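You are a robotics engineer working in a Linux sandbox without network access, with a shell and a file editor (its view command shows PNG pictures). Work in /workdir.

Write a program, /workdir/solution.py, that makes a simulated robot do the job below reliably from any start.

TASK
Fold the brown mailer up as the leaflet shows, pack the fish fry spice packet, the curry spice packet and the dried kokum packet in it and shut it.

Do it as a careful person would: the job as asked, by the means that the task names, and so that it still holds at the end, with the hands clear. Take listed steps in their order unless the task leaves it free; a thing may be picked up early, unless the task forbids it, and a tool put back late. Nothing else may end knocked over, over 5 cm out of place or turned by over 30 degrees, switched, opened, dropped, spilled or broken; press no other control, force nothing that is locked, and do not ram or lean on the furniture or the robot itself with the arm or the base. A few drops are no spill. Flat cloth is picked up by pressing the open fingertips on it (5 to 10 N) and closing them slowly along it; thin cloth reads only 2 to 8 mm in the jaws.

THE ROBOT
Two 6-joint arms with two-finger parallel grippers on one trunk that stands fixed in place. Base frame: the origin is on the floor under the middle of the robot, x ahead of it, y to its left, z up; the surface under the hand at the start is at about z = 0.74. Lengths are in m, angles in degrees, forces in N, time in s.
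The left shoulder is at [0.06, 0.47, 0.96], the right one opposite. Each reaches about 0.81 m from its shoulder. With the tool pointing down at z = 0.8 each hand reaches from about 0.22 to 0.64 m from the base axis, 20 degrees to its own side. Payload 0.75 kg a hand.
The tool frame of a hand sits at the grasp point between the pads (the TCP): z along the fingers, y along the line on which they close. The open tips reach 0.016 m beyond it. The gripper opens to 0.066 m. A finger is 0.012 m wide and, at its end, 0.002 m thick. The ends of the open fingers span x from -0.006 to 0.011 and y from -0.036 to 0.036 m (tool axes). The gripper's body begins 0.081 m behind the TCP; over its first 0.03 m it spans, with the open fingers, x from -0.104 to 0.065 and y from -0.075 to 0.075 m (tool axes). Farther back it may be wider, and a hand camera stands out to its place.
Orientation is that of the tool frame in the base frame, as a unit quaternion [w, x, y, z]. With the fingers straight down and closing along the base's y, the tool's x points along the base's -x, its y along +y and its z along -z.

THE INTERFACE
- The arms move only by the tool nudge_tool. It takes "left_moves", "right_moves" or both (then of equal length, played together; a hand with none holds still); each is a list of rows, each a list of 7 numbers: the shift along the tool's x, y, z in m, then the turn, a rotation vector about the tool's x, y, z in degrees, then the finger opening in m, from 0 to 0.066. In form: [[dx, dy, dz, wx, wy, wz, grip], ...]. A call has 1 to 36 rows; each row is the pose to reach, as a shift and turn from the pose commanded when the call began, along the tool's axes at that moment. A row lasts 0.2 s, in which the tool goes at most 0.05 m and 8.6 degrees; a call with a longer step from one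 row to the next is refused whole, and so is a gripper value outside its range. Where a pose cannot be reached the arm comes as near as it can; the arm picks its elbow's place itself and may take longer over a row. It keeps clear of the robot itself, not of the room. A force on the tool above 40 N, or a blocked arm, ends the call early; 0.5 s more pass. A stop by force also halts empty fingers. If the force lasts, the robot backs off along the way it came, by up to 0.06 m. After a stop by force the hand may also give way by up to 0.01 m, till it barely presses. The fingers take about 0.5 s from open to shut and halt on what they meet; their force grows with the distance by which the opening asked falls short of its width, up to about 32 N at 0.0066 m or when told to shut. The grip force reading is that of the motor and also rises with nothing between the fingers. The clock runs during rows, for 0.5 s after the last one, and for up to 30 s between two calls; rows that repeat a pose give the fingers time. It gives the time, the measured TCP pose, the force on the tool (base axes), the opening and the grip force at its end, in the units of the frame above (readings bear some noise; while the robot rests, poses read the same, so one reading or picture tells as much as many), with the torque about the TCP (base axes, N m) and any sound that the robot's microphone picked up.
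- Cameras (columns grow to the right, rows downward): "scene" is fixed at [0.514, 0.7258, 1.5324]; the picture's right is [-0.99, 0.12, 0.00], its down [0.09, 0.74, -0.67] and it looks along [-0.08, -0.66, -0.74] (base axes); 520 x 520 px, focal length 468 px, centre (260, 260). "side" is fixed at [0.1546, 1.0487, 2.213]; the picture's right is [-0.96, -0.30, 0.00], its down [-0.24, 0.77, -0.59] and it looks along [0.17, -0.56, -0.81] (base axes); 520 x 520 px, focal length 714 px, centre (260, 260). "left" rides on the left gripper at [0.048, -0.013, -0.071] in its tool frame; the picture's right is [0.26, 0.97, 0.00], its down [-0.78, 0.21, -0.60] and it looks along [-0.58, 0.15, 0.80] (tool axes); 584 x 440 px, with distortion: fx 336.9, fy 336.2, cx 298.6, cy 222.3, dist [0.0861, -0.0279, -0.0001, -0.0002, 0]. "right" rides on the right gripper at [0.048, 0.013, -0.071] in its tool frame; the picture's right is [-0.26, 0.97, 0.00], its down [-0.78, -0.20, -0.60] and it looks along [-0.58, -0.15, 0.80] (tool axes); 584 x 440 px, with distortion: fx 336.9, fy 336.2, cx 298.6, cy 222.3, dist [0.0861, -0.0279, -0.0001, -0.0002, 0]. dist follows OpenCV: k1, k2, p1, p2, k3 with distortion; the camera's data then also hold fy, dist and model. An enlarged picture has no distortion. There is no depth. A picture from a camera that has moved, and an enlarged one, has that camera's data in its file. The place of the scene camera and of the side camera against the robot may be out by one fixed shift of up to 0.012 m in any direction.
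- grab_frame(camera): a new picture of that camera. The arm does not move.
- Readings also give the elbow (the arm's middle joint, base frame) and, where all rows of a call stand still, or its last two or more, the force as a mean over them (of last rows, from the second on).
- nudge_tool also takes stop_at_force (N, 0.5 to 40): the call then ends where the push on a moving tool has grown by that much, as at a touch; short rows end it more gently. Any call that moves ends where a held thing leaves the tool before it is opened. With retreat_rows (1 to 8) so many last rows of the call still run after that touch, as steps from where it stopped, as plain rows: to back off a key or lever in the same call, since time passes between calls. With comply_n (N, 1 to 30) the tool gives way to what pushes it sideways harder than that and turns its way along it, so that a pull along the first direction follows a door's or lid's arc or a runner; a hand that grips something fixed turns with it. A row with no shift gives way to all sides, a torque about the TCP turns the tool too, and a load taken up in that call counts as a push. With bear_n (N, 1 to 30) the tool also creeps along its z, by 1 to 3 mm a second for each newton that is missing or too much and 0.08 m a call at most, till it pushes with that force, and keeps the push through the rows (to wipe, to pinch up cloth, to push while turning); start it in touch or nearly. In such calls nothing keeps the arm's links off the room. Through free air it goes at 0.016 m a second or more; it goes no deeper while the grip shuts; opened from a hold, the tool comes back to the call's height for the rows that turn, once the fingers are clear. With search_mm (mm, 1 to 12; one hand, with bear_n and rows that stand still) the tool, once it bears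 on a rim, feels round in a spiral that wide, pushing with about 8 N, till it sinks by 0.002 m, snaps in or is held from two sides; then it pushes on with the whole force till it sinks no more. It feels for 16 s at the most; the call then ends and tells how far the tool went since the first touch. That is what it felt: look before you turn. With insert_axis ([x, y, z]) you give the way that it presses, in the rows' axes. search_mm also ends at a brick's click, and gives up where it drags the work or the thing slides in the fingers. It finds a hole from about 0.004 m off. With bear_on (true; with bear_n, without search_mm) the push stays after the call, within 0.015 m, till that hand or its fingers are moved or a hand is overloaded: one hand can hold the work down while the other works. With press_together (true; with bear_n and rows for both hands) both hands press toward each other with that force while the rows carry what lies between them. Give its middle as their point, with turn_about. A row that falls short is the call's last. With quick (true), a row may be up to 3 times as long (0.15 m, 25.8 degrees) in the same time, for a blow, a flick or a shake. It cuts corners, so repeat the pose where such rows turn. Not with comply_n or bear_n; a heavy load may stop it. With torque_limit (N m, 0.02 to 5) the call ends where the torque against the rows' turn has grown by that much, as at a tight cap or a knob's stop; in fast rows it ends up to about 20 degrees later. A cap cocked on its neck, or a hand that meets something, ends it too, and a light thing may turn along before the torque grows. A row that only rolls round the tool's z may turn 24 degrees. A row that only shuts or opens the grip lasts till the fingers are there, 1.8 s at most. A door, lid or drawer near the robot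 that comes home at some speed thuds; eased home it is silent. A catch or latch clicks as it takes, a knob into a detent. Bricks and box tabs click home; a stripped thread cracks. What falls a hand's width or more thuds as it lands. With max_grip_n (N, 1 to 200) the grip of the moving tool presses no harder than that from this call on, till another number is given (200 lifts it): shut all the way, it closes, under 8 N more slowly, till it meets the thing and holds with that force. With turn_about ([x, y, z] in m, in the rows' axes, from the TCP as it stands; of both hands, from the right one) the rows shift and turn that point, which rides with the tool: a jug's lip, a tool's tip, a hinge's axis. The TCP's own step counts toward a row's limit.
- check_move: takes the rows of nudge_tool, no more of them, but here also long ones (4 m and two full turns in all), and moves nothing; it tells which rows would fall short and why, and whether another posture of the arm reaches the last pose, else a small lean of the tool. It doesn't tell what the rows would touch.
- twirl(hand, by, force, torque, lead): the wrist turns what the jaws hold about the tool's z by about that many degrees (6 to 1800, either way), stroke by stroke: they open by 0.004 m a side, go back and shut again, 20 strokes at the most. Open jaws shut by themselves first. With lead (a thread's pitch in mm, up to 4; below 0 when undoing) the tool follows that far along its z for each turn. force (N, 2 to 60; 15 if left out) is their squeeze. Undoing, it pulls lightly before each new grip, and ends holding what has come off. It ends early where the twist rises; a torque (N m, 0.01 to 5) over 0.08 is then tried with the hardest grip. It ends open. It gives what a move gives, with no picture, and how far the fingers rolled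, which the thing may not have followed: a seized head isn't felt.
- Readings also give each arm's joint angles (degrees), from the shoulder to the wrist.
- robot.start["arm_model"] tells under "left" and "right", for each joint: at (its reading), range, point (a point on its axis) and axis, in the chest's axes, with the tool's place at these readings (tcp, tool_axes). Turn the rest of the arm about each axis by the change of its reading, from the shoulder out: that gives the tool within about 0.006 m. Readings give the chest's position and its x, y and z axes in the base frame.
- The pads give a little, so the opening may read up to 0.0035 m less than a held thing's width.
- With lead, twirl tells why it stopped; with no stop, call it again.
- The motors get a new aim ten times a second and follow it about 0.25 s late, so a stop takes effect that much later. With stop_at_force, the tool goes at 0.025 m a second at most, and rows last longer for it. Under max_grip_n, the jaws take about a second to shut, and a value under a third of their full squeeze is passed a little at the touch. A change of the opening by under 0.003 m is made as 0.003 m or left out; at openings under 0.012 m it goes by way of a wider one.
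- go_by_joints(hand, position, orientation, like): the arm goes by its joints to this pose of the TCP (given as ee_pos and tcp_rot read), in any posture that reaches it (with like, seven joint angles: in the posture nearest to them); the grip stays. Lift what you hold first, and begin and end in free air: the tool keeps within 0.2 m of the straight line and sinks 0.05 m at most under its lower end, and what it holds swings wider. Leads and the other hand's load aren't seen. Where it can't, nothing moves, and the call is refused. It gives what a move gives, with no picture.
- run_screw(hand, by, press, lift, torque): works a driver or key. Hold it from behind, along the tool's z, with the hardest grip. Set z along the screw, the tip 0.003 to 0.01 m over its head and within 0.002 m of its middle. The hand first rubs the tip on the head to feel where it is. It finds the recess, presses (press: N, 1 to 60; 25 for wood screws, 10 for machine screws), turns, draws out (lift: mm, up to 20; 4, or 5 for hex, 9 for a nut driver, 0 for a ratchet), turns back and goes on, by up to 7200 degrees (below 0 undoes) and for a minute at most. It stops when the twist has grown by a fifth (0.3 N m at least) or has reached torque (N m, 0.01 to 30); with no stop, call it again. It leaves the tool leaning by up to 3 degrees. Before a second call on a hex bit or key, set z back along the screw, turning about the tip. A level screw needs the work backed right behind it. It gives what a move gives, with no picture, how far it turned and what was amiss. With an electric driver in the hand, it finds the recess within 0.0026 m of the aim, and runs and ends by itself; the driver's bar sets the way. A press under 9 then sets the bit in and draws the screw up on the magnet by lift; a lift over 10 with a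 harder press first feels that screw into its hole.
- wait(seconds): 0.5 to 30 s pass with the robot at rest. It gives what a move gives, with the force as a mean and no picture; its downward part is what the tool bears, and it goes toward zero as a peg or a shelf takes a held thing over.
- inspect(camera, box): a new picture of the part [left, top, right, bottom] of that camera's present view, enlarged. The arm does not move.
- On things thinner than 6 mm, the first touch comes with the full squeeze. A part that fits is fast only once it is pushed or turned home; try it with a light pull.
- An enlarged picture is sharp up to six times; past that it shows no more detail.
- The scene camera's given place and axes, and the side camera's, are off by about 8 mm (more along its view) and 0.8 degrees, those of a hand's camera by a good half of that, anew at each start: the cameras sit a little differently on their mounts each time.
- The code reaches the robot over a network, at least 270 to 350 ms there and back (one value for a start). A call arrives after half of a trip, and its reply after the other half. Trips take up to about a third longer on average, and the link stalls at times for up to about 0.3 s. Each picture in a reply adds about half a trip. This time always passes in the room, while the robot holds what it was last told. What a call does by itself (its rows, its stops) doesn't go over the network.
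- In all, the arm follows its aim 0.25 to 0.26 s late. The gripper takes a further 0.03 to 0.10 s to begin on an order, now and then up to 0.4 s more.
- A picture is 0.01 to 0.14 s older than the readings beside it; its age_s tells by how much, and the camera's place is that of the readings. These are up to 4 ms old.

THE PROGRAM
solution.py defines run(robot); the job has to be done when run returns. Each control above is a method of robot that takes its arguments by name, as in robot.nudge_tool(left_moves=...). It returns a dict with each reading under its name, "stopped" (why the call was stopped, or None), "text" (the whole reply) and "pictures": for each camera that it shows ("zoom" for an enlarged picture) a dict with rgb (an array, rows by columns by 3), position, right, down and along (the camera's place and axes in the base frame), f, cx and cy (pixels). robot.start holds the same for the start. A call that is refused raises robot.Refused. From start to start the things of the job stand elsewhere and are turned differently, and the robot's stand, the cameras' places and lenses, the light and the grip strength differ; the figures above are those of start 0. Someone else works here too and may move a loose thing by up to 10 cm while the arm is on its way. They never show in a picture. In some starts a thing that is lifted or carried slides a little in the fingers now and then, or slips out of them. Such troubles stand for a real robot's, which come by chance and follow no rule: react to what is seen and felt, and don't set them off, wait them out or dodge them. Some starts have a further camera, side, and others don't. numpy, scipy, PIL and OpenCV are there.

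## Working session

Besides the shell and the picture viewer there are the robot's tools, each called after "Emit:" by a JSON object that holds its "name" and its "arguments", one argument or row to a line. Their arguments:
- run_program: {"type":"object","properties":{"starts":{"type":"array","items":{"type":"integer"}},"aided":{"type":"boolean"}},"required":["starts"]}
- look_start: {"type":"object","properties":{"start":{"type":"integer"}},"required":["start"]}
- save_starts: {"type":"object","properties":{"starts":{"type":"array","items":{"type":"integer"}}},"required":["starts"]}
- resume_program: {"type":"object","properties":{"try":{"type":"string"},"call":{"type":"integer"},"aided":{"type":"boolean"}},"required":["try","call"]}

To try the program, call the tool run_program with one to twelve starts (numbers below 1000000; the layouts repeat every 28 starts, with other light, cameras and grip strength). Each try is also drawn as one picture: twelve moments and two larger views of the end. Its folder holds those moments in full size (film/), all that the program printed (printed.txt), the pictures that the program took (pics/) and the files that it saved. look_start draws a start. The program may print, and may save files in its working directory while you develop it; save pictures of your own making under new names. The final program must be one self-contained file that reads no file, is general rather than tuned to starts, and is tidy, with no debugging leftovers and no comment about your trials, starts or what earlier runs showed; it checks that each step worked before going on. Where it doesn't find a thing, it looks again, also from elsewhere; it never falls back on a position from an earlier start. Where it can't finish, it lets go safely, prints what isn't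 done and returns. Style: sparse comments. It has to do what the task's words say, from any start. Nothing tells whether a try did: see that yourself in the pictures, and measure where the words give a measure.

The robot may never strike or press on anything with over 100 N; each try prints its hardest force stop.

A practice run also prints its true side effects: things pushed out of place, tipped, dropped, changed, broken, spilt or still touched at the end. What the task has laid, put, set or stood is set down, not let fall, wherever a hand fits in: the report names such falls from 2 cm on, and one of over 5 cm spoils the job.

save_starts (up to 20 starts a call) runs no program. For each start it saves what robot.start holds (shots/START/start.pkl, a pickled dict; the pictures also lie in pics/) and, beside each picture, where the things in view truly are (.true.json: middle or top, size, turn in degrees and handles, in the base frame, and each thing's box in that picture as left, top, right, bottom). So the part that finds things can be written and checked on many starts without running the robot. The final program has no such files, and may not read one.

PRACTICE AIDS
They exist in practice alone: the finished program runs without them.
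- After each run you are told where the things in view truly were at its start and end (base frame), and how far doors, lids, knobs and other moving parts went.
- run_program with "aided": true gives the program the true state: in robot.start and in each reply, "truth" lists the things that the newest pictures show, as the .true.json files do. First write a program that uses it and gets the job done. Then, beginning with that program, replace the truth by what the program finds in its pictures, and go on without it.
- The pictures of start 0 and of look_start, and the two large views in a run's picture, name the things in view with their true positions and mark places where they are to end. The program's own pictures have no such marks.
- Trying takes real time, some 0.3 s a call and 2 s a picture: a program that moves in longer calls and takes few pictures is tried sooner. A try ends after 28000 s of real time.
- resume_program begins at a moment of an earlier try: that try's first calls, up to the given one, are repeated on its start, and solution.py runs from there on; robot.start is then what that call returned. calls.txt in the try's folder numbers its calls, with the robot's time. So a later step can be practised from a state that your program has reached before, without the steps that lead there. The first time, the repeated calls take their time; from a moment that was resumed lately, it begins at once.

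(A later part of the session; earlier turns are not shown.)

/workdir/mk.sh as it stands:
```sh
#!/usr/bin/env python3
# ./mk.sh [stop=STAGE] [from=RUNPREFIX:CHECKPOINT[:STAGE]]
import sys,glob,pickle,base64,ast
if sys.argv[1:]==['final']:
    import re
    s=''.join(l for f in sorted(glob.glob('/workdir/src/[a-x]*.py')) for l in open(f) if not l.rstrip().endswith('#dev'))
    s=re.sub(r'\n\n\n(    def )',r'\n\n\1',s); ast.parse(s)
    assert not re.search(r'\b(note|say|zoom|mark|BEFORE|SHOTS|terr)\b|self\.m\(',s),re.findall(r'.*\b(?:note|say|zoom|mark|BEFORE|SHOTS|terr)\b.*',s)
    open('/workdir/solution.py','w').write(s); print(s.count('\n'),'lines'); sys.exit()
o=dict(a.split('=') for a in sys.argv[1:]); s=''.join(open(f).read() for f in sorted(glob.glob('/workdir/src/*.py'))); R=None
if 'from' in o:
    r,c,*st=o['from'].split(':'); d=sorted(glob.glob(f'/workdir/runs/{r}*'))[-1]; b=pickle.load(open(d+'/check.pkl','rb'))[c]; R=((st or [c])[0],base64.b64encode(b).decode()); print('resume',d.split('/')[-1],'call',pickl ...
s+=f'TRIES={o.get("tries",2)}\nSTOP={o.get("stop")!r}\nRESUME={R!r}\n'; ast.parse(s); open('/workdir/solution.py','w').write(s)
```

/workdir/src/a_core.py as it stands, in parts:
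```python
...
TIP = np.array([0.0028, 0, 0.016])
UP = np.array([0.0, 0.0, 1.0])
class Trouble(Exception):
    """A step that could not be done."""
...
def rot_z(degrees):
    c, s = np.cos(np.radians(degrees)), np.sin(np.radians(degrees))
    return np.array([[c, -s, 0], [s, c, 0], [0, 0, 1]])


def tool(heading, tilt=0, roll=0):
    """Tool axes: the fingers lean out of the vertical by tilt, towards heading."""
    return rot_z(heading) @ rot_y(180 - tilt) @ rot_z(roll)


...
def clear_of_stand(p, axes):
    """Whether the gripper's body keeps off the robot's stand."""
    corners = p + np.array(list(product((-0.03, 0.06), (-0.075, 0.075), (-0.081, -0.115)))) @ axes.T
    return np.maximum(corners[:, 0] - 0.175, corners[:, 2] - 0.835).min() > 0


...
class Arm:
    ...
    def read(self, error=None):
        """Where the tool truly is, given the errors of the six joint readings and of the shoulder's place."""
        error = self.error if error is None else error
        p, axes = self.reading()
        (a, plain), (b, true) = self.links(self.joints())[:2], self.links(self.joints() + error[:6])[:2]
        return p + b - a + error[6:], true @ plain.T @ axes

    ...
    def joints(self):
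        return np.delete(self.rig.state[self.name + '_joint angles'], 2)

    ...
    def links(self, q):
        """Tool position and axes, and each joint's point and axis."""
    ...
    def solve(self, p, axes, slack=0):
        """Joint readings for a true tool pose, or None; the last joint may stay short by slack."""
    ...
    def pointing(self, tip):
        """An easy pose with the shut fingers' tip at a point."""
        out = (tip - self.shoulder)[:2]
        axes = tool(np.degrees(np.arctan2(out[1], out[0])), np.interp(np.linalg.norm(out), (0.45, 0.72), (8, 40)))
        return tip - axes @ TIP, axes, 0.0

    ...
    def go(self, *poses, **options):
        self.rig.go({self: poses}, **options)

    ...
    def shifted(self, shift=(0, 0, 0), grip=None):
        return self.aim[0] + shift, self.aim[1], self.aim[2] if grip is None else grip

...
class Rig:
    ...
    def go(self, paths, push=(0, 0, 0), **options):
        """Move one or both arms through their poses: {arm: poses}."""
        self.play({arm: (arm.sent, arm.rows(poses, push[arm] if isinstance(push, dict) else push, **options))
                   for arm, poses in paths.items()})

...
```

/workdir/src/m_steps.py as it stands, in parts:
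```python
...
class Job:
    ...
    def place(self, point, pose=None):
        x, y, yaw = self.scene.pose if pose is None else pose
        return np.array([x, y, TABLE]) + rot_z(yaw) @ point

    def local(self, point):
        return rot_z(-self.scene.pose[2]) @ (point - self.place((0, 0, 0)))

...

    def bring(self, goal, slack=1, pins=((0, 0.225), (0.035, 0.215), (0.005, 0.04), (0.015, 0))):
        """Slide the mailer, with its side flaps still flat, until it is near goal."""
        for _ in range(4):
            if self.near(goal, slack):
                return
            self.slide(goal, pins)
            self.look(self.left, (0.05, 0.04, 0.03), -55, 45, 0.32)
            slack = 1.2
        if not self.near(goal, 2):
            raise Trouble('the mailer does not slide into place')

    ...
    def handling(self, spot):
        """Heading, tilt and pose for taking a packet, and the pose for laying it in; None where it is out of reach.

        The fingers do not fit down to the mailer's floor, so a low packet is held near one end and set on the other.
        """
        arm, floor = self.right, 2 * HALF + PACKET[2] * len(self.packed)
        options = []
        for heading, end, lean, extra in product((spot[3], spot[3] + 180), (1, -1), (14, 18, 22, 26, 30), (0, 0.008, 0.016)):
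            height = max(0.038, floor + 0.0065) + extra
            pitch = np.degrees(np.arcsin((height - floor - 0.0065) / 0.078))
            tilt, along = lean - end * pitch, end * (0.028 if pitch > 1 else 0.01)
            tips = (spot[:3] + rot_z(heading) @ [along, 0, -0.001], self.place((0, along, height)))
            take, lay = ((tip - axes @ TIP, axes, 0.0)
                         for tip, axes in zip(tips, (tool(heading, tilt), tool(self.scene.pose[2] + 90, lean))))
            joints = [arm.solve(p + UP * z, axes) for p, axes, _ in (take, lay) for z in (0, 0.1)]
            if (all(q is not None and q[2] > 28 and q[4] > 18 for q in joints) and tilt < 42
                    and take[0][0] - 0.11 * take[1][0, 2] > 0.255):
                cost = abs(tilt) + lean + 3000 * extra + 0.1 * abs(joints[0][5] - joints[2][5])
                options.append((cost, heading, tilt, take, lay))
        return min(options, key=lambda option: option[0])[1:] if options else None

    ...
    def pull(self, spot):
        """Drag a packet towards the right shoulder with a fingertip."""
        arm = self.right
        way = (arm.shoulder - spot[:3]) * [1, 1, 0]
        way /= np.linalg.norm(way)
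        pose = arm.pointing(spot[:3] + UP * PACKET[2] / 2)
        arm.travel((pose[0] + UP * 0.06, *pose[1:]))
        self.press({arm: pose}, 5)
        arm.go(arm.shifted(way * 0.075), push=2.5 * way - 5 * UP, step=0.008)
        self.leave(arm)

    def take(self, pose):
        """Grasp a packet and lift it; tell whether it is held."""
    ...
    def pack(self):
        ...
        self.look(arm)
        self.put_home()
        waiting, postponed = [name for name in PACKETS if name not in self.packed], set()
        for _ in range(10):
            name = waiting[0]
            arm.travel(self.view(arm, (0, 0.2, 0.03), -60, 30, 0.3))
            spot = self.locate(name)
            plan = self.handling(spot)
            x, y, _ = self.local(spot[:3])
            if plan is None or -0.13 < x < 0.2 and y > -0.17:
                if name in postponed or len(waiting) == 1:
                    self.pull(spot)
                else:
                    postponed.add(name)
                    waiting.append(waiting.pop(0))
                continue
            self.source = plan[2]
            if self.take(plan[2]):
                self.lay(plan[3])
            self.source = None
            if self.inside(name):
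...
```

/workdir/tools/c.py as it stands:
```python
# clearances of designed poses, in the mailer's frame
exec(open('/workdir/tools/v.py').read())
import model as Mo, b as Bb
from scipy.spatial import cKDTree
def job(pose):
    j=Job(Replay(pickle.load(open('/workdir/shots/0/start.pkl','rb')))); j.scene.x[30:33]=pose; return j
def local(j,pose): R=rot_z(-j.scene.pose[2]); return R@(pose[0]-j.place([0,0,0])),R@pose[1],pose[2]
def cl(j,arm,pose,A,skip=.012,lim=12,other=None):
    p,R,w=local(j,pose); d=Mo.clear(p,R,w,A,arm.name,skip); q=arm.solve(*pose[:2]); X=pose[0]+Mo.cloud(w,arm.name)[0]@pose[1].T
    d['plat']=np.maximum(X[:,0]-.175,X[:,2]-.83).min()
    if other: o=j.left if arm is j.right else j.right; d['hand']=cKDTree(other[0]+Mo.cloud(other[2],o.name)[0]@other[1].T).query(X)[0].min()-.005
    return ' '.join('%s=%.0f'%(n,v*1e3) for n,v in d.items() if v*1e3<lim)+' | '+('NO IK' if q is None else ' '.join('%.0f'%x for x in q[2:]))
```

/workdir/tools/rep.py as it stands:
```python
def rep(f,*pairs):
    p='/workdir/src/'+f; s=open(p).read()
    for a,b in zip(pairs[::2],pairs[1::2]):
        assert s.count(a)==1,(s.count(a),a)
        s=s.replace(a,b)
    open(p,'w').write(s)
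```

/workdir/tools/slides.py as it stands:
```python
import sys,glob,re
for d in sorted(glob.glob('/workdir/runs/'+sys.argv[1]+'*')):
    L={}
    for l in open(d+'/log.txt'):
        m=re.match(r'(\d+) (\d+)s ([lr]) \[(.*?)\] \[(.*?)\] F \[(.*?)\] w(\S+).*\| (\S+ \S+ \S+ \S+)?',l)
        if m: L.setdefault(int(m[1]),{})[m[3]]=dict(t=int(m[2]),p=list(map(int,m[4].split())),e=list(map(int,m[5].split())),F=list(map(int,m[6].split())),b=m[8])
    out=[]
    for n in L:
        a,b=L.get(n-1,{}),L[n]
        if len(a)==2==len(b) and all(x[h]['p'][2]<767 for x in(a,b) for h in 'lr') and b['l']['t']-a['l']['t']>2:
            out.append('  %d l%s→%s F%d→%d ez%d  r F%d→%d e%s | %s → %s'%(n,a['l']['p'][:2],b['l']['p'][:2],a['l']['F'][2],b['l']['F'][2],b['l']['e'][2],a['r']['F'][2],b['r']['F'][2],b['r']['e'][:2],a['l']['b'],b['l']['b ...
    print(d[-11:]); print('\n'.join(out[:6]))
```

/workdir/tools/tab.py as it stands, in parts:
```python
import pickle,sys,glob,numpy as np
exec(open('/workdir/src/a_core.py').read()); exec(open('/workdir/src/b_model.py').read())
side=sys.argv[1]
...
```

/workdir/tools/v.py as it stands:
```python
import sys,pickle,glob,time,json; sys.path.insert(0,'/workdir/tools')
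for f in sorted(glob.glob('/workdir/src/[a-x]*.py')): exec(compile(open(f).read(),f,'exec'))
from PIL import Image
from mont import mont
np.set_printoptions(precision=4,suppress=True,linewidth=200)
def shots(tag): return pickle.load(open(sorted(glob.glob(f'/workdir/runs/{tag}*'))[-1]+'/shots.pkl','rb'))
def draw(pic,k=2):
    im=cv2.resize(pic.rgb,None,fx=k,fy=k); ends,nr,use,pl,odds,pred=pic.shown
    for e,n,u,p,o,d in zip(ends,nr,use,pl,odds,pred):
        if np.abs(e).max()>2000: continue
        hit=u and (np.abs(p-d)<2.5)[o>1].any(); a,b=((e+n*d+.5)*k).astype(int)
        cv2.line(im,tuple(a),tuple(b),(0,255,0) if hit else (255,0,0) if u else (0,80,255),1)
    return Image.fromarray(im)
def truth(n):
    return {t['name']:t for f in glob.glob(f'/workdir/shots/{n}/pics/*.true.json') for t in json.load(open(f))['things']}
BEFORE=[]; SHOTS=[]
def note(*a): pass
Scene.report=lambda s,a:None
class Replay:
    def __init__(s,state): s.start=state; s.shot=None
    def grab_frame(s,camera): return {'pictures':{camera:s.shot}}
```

```bash
cd /workdir && cat > /tmp/f2.py <<'E'
exec(open('/workdir/tools/c.py').read())
j=job((.3,.24,0)); a=j.left
for r in (0.24,0.3,0.34,0.4,0.46):
  for tilt in (-10,0,8,20,35):
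    tip=a.shoulder*[1,1,0]+[r,0,0.743]; ax=tool(0,tilt); q=a.solve(tip-ax@TIP,ax)
    if q is None: print(r,tilt,'no'); continue
    p,_,pts,sp=a.links(q); J=np.cross(sp,tip-pts); C=J.T@np.diag(np.radians(1/a.STIFFNESS))@J*1e3
    fr=np.linalg.pinv(J[[1,2,4]][:,[0,2]])@(np.array([0.7*5.5,-0.43*4.3,0]))
    print(r,tilt,'Czz %.2f Crz %.2f Crr %.2f  ratio %.2f'%(C[2,2],C[0,2],C[0,0],C[0,2]/C[2,2]),q.round())
E
python3 /tmp/f2.py; python3 tools/slides.py 079 | cut -c1-120 | grep -E 'start|→\[(4[0-9][0-9]|3[0-9][0-9]), (2|4)' | head -50; grep -E '^52 ' runs/079_start21/log.txt | head -1 | cut -c1-600
```

```text
0.24 -10 Czz 0.24 Crz 0.19 Crr 1.88  ratio 0.78 [ -0.  18. 136.  -0.  35.  -0.]
0.24 0 Czz 0.23 Crz 0.37 Crr 1.95  ratio 1.62 [ -0.  14. 144.  -0.  22.  -0.]
0.24 8 Czz 0.26 Crz 0.51 Crr 1.96  ratio 2.01 [ -0.  12. 150.  -0.  10.  -0.]
0.24 20 no
0.24 35 no
0.3 -10 Czz 0.37 Crz 0.29 Crr 1.81  ratio 0.77 [ -0.  25. 123.  -0.  42.  -0.]
0.3 0 Czz 0.37 Crz 0.47 Crr 1.89  ratio 1.28 [ -0.  20. 131.  -0.  29.  -0.]
0.3 8 Czz 0.39 Crz 0.61 Crr 1.91  ratio 1.55 [ -0.  17. 138.  -0.  17.  -0.]
0.3 20 no
0.3 35 no
0.34 -10 Czz 0.48 Crz 0.34 Crr 1.76  ratio 0.72 [ -0.  29. 114.  -0.  47.  -0.]
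0.34 0 Czz 0.47 Crz 0.53 Crr 1.84  ratio 1.12 [ -0.  24. 122.  -0.  33.  -0.]
0.34 8 Czz 0.50 Crz 0.67 Crr 1.86  ratio 1.34 [ -0.  21. 129.  -0.  22.  -0.]
0.34 20 no
0.34 35 no
0.4 -10 Czz 0.66 Crz 0.42 Crr 1.66  ratio 0.64 [-0. 36. 98. -0. 55. -0.]
0.4 0 Czz 0.66 Crz 0.61 Crr 1.76  ratio 0.93 [ -0.  31. 108.  -0.  41.  -0.]
0.4 8 Czz 0.69 Crz 0.76 Crr 1.79  ratio 1.09 [ -0.  28. 115.  -0.  29.  -0.]
0.4 20 Czz 0.79 Crz 0.94 Crr 1.75  ratio 1.19 [ -0.  25. 126.  -0.  10.  -0.]
0.4 35 no
0.46 -10 Czz 0.87 Crz 0.49 Crr 1.54  ratio 0.56 [-0. 45. 80. -0. 65. -0.]
0.46 0 Czz 0.88 Crz 0.68 Crr 1.65  ratio 0.78 [-0. 39. 92. -0. 49. -0.]
0.46 8 Czz 0.91 Crz 0.83 Crr 1.69  ratio 0.91 [ -0.  35. 100.  -0.  37.  -0.]
0.46 20 Czz 1.02 Crz 1.02 Crr 1.67  ratio 1.00 [ -0.  31. 111.  -0.  17.  -0.]
0.46 35 no
/079_start0
  52 l[370, 447]→[466, 450] F14→14 ez4  r F17→14 e[5, -2] | 339 230 0 0/0 → 401 241 0 -8/0
  111 l[444, 456]→[396, 459] F16→9 ez4  r F14→6 e[-2, 0] | 408 233 0 -10/0 → 392 234 0 -6/0
079_start13
  67 l[310, 278]→[350, 274] F20→3 ez4  r F14→3 e[-25, -3] | 313 235 -1 4/0 → 342 234 -1 4/0
  82 l[358, 454]→[467, 446] F21→18 ez4  r F15→14 e[0, 1] | 342 234 0 4/0 → 401 237 0 -5/0
079_start17
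  70 l[297, 274]→[350, 274] F24→2 ez4  r F15→3 e[-32, -10] | 302 228 -1 1/0 → 336 230 -1 1/0
  87 l[363, 448]→[467, 448] F22→15 ez4  r F14→14 e[1, 0] | 335 230 0 1/0 → 399 240 0 -5/0
  154 l[464, 449]→[395, 462] F22→10 ez4  r F17→15 e[1, 1] | 421 226 0 -12/0 → 401 236 0 -6/0
  176 l[451, 453]→[396, 460] F19→9 ez4  r F15→16 e[-4, 4] | 410 234 0 -12/0 → 397 238 0 -6/0
079_start18
  52 l[377, 444]→[465, 447] F14→15 ez3  r F14→13 e[4, -2] | 344 233 0 0/0 → 396 244 0 -6/0
079_start21
  52 l[301, 284]→[349, 279] F18→4 ez4  r F15→4 e[-47, 3] | 299 243 -1 -1/0 → 334 244 -1 0/0
  67 l[365, 458]→[467, 446] F25→16 ez4  r F13→13 e[1, 1] | 334 244 0 0/0 → 404 242 0 -6/0
079_start22
  62 l[314, 282]→[351, 280] F24→0 ez4  r F15→3 e[-36, -1] | 305 241 -1 0/0 → 329 241 0 1/0
  77 l[365, 455]→[466, 447] F20→12 ez3  r F15→13 e[0, 1] | 329 241 0 0/0 → 392 244 0 -5/0
  136 l[446, 452]→[397, 464] F16→10 ez4  r F17→15 e[2, -1] | 404 232 0 -10/0 → 388 241 0 -5/0
079_start23
  52 l[364, 455]→[468, 447] F16→18 ez4  r F17→12 e[1, 2] | 330 242 0 0/0 → 399 241 0 -7/0
  112 l[442, 460]→[398, 459] F15→11 ez4  r F14→6 e[-2, -1] | 408 237 0 -9/0 → 388 237 0 -5/0
079_start24
  54 l[368, 444]→[464, 450] F11→12 ez3  r F13→15 e[8, -3] | 339 230 0 1/0 → 398 245 0 -8/0
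079_start26
  67 l[357, 455]→[468, 448] F24→17 ez4  r F16→13 e[3, 2] | 334 238 0 2/0 → 401 241 0 -5/0
079_start27
  45 l[294, 268]→[337, 272] F14→1 ez4  r F14→4 e[-60, -10] | 286 230 -1 -3/0 → 322 235 -1 0/0
  62 l[300, 272]→[355, 275] F14→4 ez4  r F12→4 e[-38, -7] | 322 234 -1 0/0 → 359 243 -1 -2/0
  77 l[369, 461]→[427, 459] F18→17 ez4  r F17→13 e[3, 1] | 358 242 0 -2/0 → 396 244 0 -4/0
/079_start5
  52 l[366, 441]→[465, 448] F19→17 ez3  r F15→11 e[7, -1] | 343 222 0 1/0 → 397 238 0 -7/0
/079_start7
  52 l[314, 270]→[418, 276] F22→19 ez3  r F16→15 e[5, -1] | 306 226 -1 0/0 → 390 238 -1 -5/0
52 94s l [349 279 761] [-68   6   4] F [3 0 4] w0.7 stopped in row 9 (left hand): the force on the tool passed its limit at 40 N (the readings are from after the stop); the commanded pose is now the measured one stopped in row 9 (left hand): the force on the tool passed its limit at 40 N (the readings are from after the stop); the commanded pose is now the measured one | 334 244 -1 0/0 back=40
```

```bash
cd /workdir && cat > /tmp/e1.py <<'E'
exec(open('/workdir/tools/rep.py').read())
rep('a_core.py','''        """An easy pose with the shut fingers' tip at a point."""''','''        """A pose for dragging with the shut fingers' tip; near the shoulder they lean back, or friction wedges them down."""''')
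rep('a_core.py',"np.interp(np.linalg.norm(out), (0.45, 0.72), (8, 40)))","np.interp(np.linalg.norm(out), (0.38, 0.5, 0.72), (-12, 14, 40)))")
E
python3 /tmp/e1.py; ./mk.sh tries=3; cat > /tmp/f2.py <<'E'
exec(open('/workdir/tools/c.py').read())
for pin,xs in (((0.005,0.04),(0.29,0.41)),((-0.01,0.035),(0.31,0.41)),((0.015,0),(0.28,0.41)),((0,0.225),(0.36,0.42)),((0.035,0.215),(0.32,0.42))):
  for x in xs:
    j=job((x,0.24,-3)); out=[]
    pose=j.left.pointing(j.place([*pin,0.003])); other=j.right.pointing(j.place([0,-0.215,0.003]))
    for back,lid,front in ((30,-3,0),(47,-5,0),(66,-20,0),(78,-29,80)):
        out.append(re.sub(r'(base|table|lin)=\S+ ','',cl(j,j.left,pose,dict(back=back,lid=lid,lwing=20 if back<60 else 0,front=front),lim=20,other=other)).split('|')[0])
    print(pin,x,'r=%.3f'%np.linalg.norm((pose[0]-j.left.shoulder)[:2]),clear_of_stand(*pose[:2]),' / '.join(out))
E
python3 /tmp/f2.py; cat tools/moved.py | head -20; python3 tools/moved.py 079 | cut -c1-200 | head -40
```

```text
(0.005, 0.04) 0.29 r=0.310 True  / lid=5  / back=19 lid=-1 tuck=19  / back=6 lid=-1 tuck=14 lwing=12 
(0.005, 0.04) 0.41 r=0.409 True  / lid=13  / lid=-1 tuck=19  / back=12 lid=-1 tuck=3 lwing=10 
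(-0.01, 0.035) 0.31 r=0.316 True  / lid=15  / back=15 lid=-1  / back=14 lid=-1 
(-0.01, 0.035) 0.41 r=0.399 True  / lid=17  / lid=-1  / lid=-1 tuck=15 lwing=19 
(0.015, 0) 0.28 r=0.335 True  / lid=2 rwing=14  / back=12 lid=-1 tuck=16 rwing=-1  / back=-1 lid=-1 tuck=13 rwing=-1 
(0.015, 0) 0.41 r=0.435 True  /  / lid=-1  / front=19 back=9 lid=-1 tuck=7 rwing=18 
(0, 0.225) 0.36 r=0.318 True  /  /  / 
(0, 0.225) 0.42 r=0.378 True  /  /  / 
(0.035, 0.215) 0.32 r=0.313 True  /  / lwing=17  / lwing=3 
(0.035, 0.215) 0.42 r=0.411 True  /  /  / lwing=11 
import sys,glob,pickle,numpy as np
for tag in sys.argv[1:]:
  for d in sorted(glob.glob('/workdir/runs/'+tag+'*')):
    try: C=pickle.load(open(d+'/log.pkl','rb'))
    except Exception: continue
    P={}; out=[]
    for i,c in enumerate(C):
        for t in (c or {}).get('truth') or []:
            n=t['name']
            if 'packet' in n or n=='brown mailer' or 'tray' in n:
                p=np.array(t['centre'])
                if n in P and np.linalg.norm(p-P[n][0])>.02:
                    hands=[np.array(x[h+'_ee_pos']) for x in C[max(0,P[n][1]-1):i+1] if x and 'left_ee_pos' in x for h in('left','right')]
                    dist=min(np.linalg.norm(h-P[n][0]) for h in hands) if hands else 9; low=min(h[2] for h in hands) if hands else 9
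                    if (dist>.06 if n!='brown mailer' else low>.83): out.append('%s %d→%d %.0fmm'%(n[:5],P[n][1]+1,i+1,np.linalg.norm(p-P[n][0])*1e3))
                P[n]=(p,i)
    if out: print(d[-12:],out)
/079_start22 ['dried 241→242 30mm']
/079_start23 ['fish  286→287 24mm', 'curry 286→287 24mm', 'dried 286→287 24mm']
/079_start27 ['narro 294→295 32mm']
```

```bash
cd /workdir && cat > /tmp/e1.py <<'E'
exec(open('/workdir/tools/rep.py').read())
rep('m_steps.py',"(0.005, 0.04), (0.015, 0))):","(-0.012, 0.03), (0.005, 0.01))):")
E
python3 /tmp/e1.py; cat > tools/trays.py <<'E'
import sys,glob,pickle,numpy as np
for d in sorted(glob.glob('/workdir/runs/'+sys.argv[1]+'*')):
    C=pickle.load(open(d+'/log.pkl','rb')); P={}; out=[]
    for i,c in enumerate(C):
        for t in (c or {}).get('truth') or []:
            n=t['name']
            if not n.startswith('brown') and 'packet' not in n and 'centre' in t:
                p=np.array(t['centre'])
                if n in P and np.linalg.norm(p-P[n][0])>.003: out.append('%s %d→%d %s'%(n[:13],P[n][1]+1,i+1,((p-P[n][0])*1e3).round()[:2]))
                P[n]=(p,i)
    if out: print(d[-12:],out)
E
python3 tools/trays.py 07[239]; sed -n '/>> pack/,/>> fold_tuck/p' runs/079_start27/notes.txt | grep -v ' look ' | sed -E 's/\|.*//' | cut -c1-130 | head -24
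```

```text
/079_start23 ['narrow parcel 20→209 [  0. -10.]']
/079_start27 ['narrow parcel 294→295 [-25. -20.]']
251 510s >> pack
glance fish 0.95 2 -4 -5 -0 curr 0.95 1 -7 -3 0 drie 0.96 3 -8 -6 0
glance fish 0.96 3 -5 0 0 curr 0.81 1 -6 1 0 drie 0.44 15 -20 -15 -0
jump right False [ 4. -8.  2.]
262 down [-3.1 -0.5 -1.9] 
263 gripped 55.4 
268 laid [-2.8  1.6  2.3] w 55.4 
inside fish fry 0.9614613550049095 3 -7 1 0 in box [-2.  2. 11.] yaw 91 tilt 0
glance curr 0.96 3 -10 3 0 drie 0.66 -0 -11 -1 -0
278 down [-1.2  0.4 -0.7] 
279 gripped 55.4 
284 laid [-0.9  0.2  3.1] w 55.4 
inside curry 0.9538595955718189 3 -10 7 0 in box [-1.  1. 27.] yaw 89 tilt 0
glance drie 0.96 -1 -7 1 0
glance drie 0.59 1 -8 -4 -0
glance drie 0.80 1 -6 2 -1
304 down [-0.3 -0.5 -0.2] 
305 gripped 55.4 
309 laid [-0.5  1.1  3.7] w 55.4 
inside dried kokum 0.9666667575886637 4 -7 4 -0 in box [ 2. -0. 43.] yaw 90 tilt 0
314 623s >> fold_tuck
```

```bash
cd /workdir && ./mk.sh tries=3 && cat > tools/cover.py <<'E'
exec(open('/workdir/tools/c.py').read())
import json
rng=np.random.default_rng(0); j=job((.325,.115,1)); P=[]
for s in range(28):
    f=glob.glob(f'/workdir/shots/{s}/pics/*scene.true.json') or glob.glob(f'/workdir/shots/{s}/**/*.true.json',recursive=True)
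    seen={}
    for g in glob.glob(f'/workdir/shots/{s}/**/*.true.json',recursive=True):
        d=json.load(open(g)); d=d if isinstance(d,list) else d.get('things') or list(d.values())[0]
        for t in d:
            if 'packet' in t['name']: seen[t['name'][:4]]=np.array([*t['centre'],t['yaw']])
    P+=[(s,i,seen[k]) for i,k in enumerate(('fish','curr','drie')) if k in seen]
print(len(P),'r range',[round(f([np.hypot(p[0]-.06,p[1]+.47) for _,_,p in P]),2) for f in (min,max)])
bad={}; 
for s,i,p in P:
    for t in range(6):
        j.scene.x[30:33]=np.array([.325,.112,1])+rng.normal(size=3)*[.006,.007,2]; j.packed=[0]*i
        if j.handling(p+rng.normal(size=4)*[.004,.004,0,1]) is None: bad.setdefault((s,i,*p.round(2)[[0,1,3]].tolist()),[]).append(t)
print({k:len(v) for k,v in bad.items()})
n=0; why={}
for t in range(500):
    s,i,p=P[rng.integers(len(P))]; a=rng.uniform(0,6.3); p=p+[*(rng.uniform(.03,.1)*np.array([np.cos(a),np.sin(a)])),0,rng.normal()*15]; j.packed=[0]*i; j.scene.x[30:33]=[.325,.112,1]
    if j.handling(p) is None: why.setdefault((round(np.hypot(p[0]-.06,p[1]+.47),1),bool(p[0]<.28)),[]).append(i)
print({k:len(v) for k,v in sorted(why.items())})
E
python3 tools/cover.py
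```

```text
84 r range [np.float64(0.29), np.float64(0.66)]
{(2, 2, 0.36, -0.2, 42.0): 1, (6, 2, 0.62, -0.24, -80.0): 1, (25, 0, 0.65, -0.17, 126.0): 6, (27, 2, 0.39, -0.31, -163.0): 2}
{(np.float64(0.2), False): 1, (np.float64(0.3), True): 2, (np.float64(0.6), False): 9, (np.float64(0.7), False): 7, (np.float64(0.8), False): 1}
```

```bash
cd /workdir && cat > /tmp/e1.py <<'E'
exec(open('/workdir/tools/rep.py').read())
rep('m_steps.py','''        """Heading, tilt and pose for taking a packet, and the pose for laying it in; None where it is out of reach.
''','''        """Heading, tilt and pose for taking a packet, and the pose for laying it in; None where the hand cannot get at it.
''')
rep('m_steps.py','''        options = []
        for heading, end, lean, extra in product((spot[3], spot[3] + 180), (1, -1), (14, 18, 22, 26, 30), (0, 0.008, 0.016)):''',
'''        x, y, _ = self.local(spot[:3])
        if -0.13 < x < 0.2 and y > -0.17:
            return None
        options = []
        for heading, end, lean, extra in product((spot[3], spot[3] + 180), (1, -1), range(14, 32, 3), (0, 0.008, 0.016, 0.022)):''')
rep('m_steps.py','''            joints = [arm.solve(p + UP * z, axes) for p, axes, _ in (take, lay) for z in (0, 0.1)]
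            if (all(q is not None and q[2] > 28 and q[4] > 18 for q in joints) and tilt < 42
                    and take[0][0] - 0.11 * take[1][0, 2] > 0.255):
                cost = abs(tilt) + lean + 3000 * extra + 0.1 * abs(joints[0][5] - joints[2][5])
''','''            joints = [arm.solve(p + UP * z, axes) for (p, axes, _), rise in ((take, 0.05), (lay, 0.1)) for z in (0, rise)]
            if all(q is not None and q[2] > 28 for q in joints) and tilt < 42 and take[0][0] - 0.11 * take[1][0, 2] > 0.255:
                cost = abs(tilt) + lean + 3000 * extra + 0.1 * abs(joints[0][5] - joints[2][5]) + 6 * max(0, 24 - joints[1][4])
''')
rep('m_steps.py','''        """Drag a packet towards the right shoulder with a fingertip."""
        arm = self.right
        way = (arm.shoulder - spot[:3]) * [1, 1, 0]
        way /= np.linalg.norm(way)
        pose''','''        """Drag a packet with a fingertip to the nearest place where it can be taken."""
        arm, ways = self.right, [rot_z(heading)[:, 0] for heading in range(0, 360, 30)]
        for length in (0.012, 0.025, 0.04, 0.06, 0.1):
            good = [way for way in ways if self.handling(spot + np.r_[way * length, 0])]
            if good:
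                break
        else:
            raise Trouble('a packet is out of reach')
        way = max(good, key=lambda way: way @ sum(good))
        pose''')
rep('m_steps.py',"arm.go(arm.shifted(way * 0.075), push=2.5 * way - 5 * UP, step=0.008)","arm.go(arm.shifted(way * (length + 0.018)), push=2.5 * way - 5 * UP, step=0.008)")
rep('m_steps.py','''            x, y, _ = self.local(spot[:3])
            if plan is None or -0.13 < x < 0.2 and y > -0.17:
''','''            if plan is None:
''')
E
python3 /tmp/e1.py; ./mk.sh tries=3; python3 tools/cover.py; for r in 072_start25 072_start3 079_start17; do sed -n '/>> pack/,/>> fold_tuck/p' runs/$r/notes.txt | grep -v ' look ' | sed -E 's/\|.*//' | cut -c1-110 | grep -E 'glance|inside' | head -14; echo; done
```

```text
84 r range [np.float64(0.29), np.float64(0.66)]
{(6, 2, 0.62, -0.24, -80.0): 1, (23, 2, 0.32, -0.07, 5.0): 1, (25, 0, 0.65, -0.17, 126.0): 6}
{(np.float64(0.3), True): 2, (np.float64(0.5), False): 6, (np.float64(0.5), True): 3, (np.float64(0.6), False): 11, (np.float64(0.7), False): 7, (np.float64(0.8), False): 1}
glance fish 0.93 -2 3 5 1 curr 0.93 8 5 -4 1 drie 0.94 9 4 -6 1
glance fish 0.97 6 6 -2 1 curr 0.53 6 4 -0 1 drie 0.00 
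glance fish 0.98 4 9 -3 1 curr 0.79 5 5 0 0 drie 0.71 2 6 -1 0
inside curry 0.9606421916704473 1 1 5 1 in box [ 0.  3. 11.] yaw 92 tilt 0
glance fish 0.37 30 120 -64 -49 drie 0.92 1 6 0 1
inside dried kokum 0.9103484059951341 2 4 1 0 in box [ 1. -4. 27.] yaw 89 tilt 0
glance fish 0.97 5 6 -1 1
glance fish 0.94 -2 3 6 1
glance fish 0.96 4 4 1 1
inside fish fry 0.9669179531693806 1 1 5 0 in box [ 1. -2. 43.] yaw 91 tilt 0

glance fish 0.95 3 0 2 1 curr 0.94 -1 1 7 1 drie 0.94 -1 3 5 0
glance fish 0.96 3 1 1 0 curr 0.80 3 1 1 1 drie 0.40 44 21 -45 -43
inside fish fry 0.9633673100306555 -1 -0 2 1 in box [-2.  4. 11.] yaw 90 tilt 0
glance curr 0.96 3 -0 4 1 drie 0.97 5 4 0 1
inside curry 0  in box [  79. -385.   12.] yaw 84 tilt 0
glance curr 0.95 3 0 -0 1 drie 0.93 -2 3 5 1
glance curr 0.96 2 -1 4 1 drie 0.36 56 58 -44 -45
inside curry 0.9558605000820034 -2 -4 8 0 in box [-1.  0. 27.] yaw 91 tilt 0
glance drie 0.95 3 2 3 1
inside dried kokum 0.9599413208843753 -1 -2 5 1 in box [-3.  0. 43.] yaw 90 tilt 0

glance fish 0.94 -8 -1 11 0 curr 0.95 1 2 -1 0 drie 0.95 1 1 -1 0
glance fish 0.96 -2 3 1 0 curr 0.74 -1 2 1 -0 drie 0.23 40 8 -0 15
inside fish fry 0  in box [ 226. -300.   12.] yaw 98 tilt 0
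glance fish 0.93 -9 -1 12 -0 curr 0.94 -4 0 8 0 drie 0.96 -2 -0 7 0
glance fish 0.96 -2 2 2 -0 curr 0.69 -0 1 5 -0 drie 0.27 38 10 0 19
inside fish fry 0.9609037687339893 -3 1 2 1 in box [-2.  8. 11.] yaw 90 tilt 0
glance curr 0.95 -3 0 4 0 drie 0.77 -3 2 -0 -0
inside curry 0.9163563096027779 -5 -4 10 1 in box [-1. -1. 27.] yaw 91 tilt 0
glance drie 0.84 -3 0 3 0
inside dried kokum 0.9339293936066668 -3 2 2 1 in box [-1.  1. 43.] yaw 90 tilt 0
```

```bash
cd /workdir && ls && wc -l src/* && cat mk.sh && cat sm
```

```text
lg
mk.sh
n2
nt
old
pics
runs
shots
sm
solution.py
src
start0
tools
view
zm
  304 src/a_core.py
   52 src/b_model.py
  387 src/c_sight.py
   58 src/d_packets.py
  851 src/m_steps.py
   15 src/n_run.py
   89 src/z_dev.py
 1756 total
#!/usr/bin/env python3
# ./mk.sh [stop=STAGE] [from=RUNPREFIX:CHECKPOINT[:STAGE]]
import sys,glob,pickle,base64,ast
if sys.argv[1:]==['final']:
    import re
    s=''.join(l for f in sorted(glob.glob('/workdir/src/[a-x]*.py')) for l in open(f) if not l.rstrip().endswith('#dev'))
    s=re.sub(r'\n\n\n(    def )',r'\n\n\1',s); ast.parse(s)
    assert not re.search(r'\b(note|say|zoom|mark|BEFORE|SHOTS|terr)\b|self\.m\(',s),re.findall(r'.*\b(?:note|say|zoom|mark|BEFORE|SHOTS|terr)\b.*',s)
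    open('/workdir/solution.py','w').write(s); print(s.count('\n'),'lines'); sys.exit()
o=dict(a.split('=') for a in sys.argv[1:]); s=''.join(open(f).read() for f in sorted(glob.glob('/workdir/src/*.py'))); R=None
if 'from' in o:
    r,c,*st=o['from'].split(':'); d=sorted(glob.glob(f'/workdir/runs/{r}*'))[-1]; b=pickle.load(open(d+'/check.pkl','rb'))[c]; R=((st or [c])[0],base64.b64encode(b).decode()); print('resume',d.split('/')[-1],'call',pickle.loads(b)['n'])
s+=f'TRIES={o.get("tries",2)}\nSTOP={o.get("stop")!r}\nRESUME={R!r}\n'; ast.parse(s); open('/workdir/solution.py','w').write(s)
#!/usr/bin/env python3
# ./sm RUNPREFIX: one summary per start
import sys,glob,re
for d in sorted(glob.glob('/workdir/runs/'+sys.argv[1]+'*')):
    L=open(d+'/notes.txt').read().splitlines(); st=[(l.split()[-1],int(l.split()[1][:-1])) for l in L if '>>' in l]
    U=dict(find=21,back_wall=140,front_wall=85,hold_front=11,left_ears=30,left_side=33,left_latch=38,right_ears=46,right_flap=23,right_side=36,right_latch=32,pack=95,fold_tuck=41,left_wing=17,right_wing=28,shut=38)
    slow=['%s:%d'%(a,u-t) for (a,t),(_,u) in zip(st,st[1:]) if u-t>U.get(a,0)+8]
    print(d.split('/')[-1],st[-1],*slow)
    for l in L:
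        if re.match('TROUBLE|FAILED|BAD',l): print('    ',l[:170])
```

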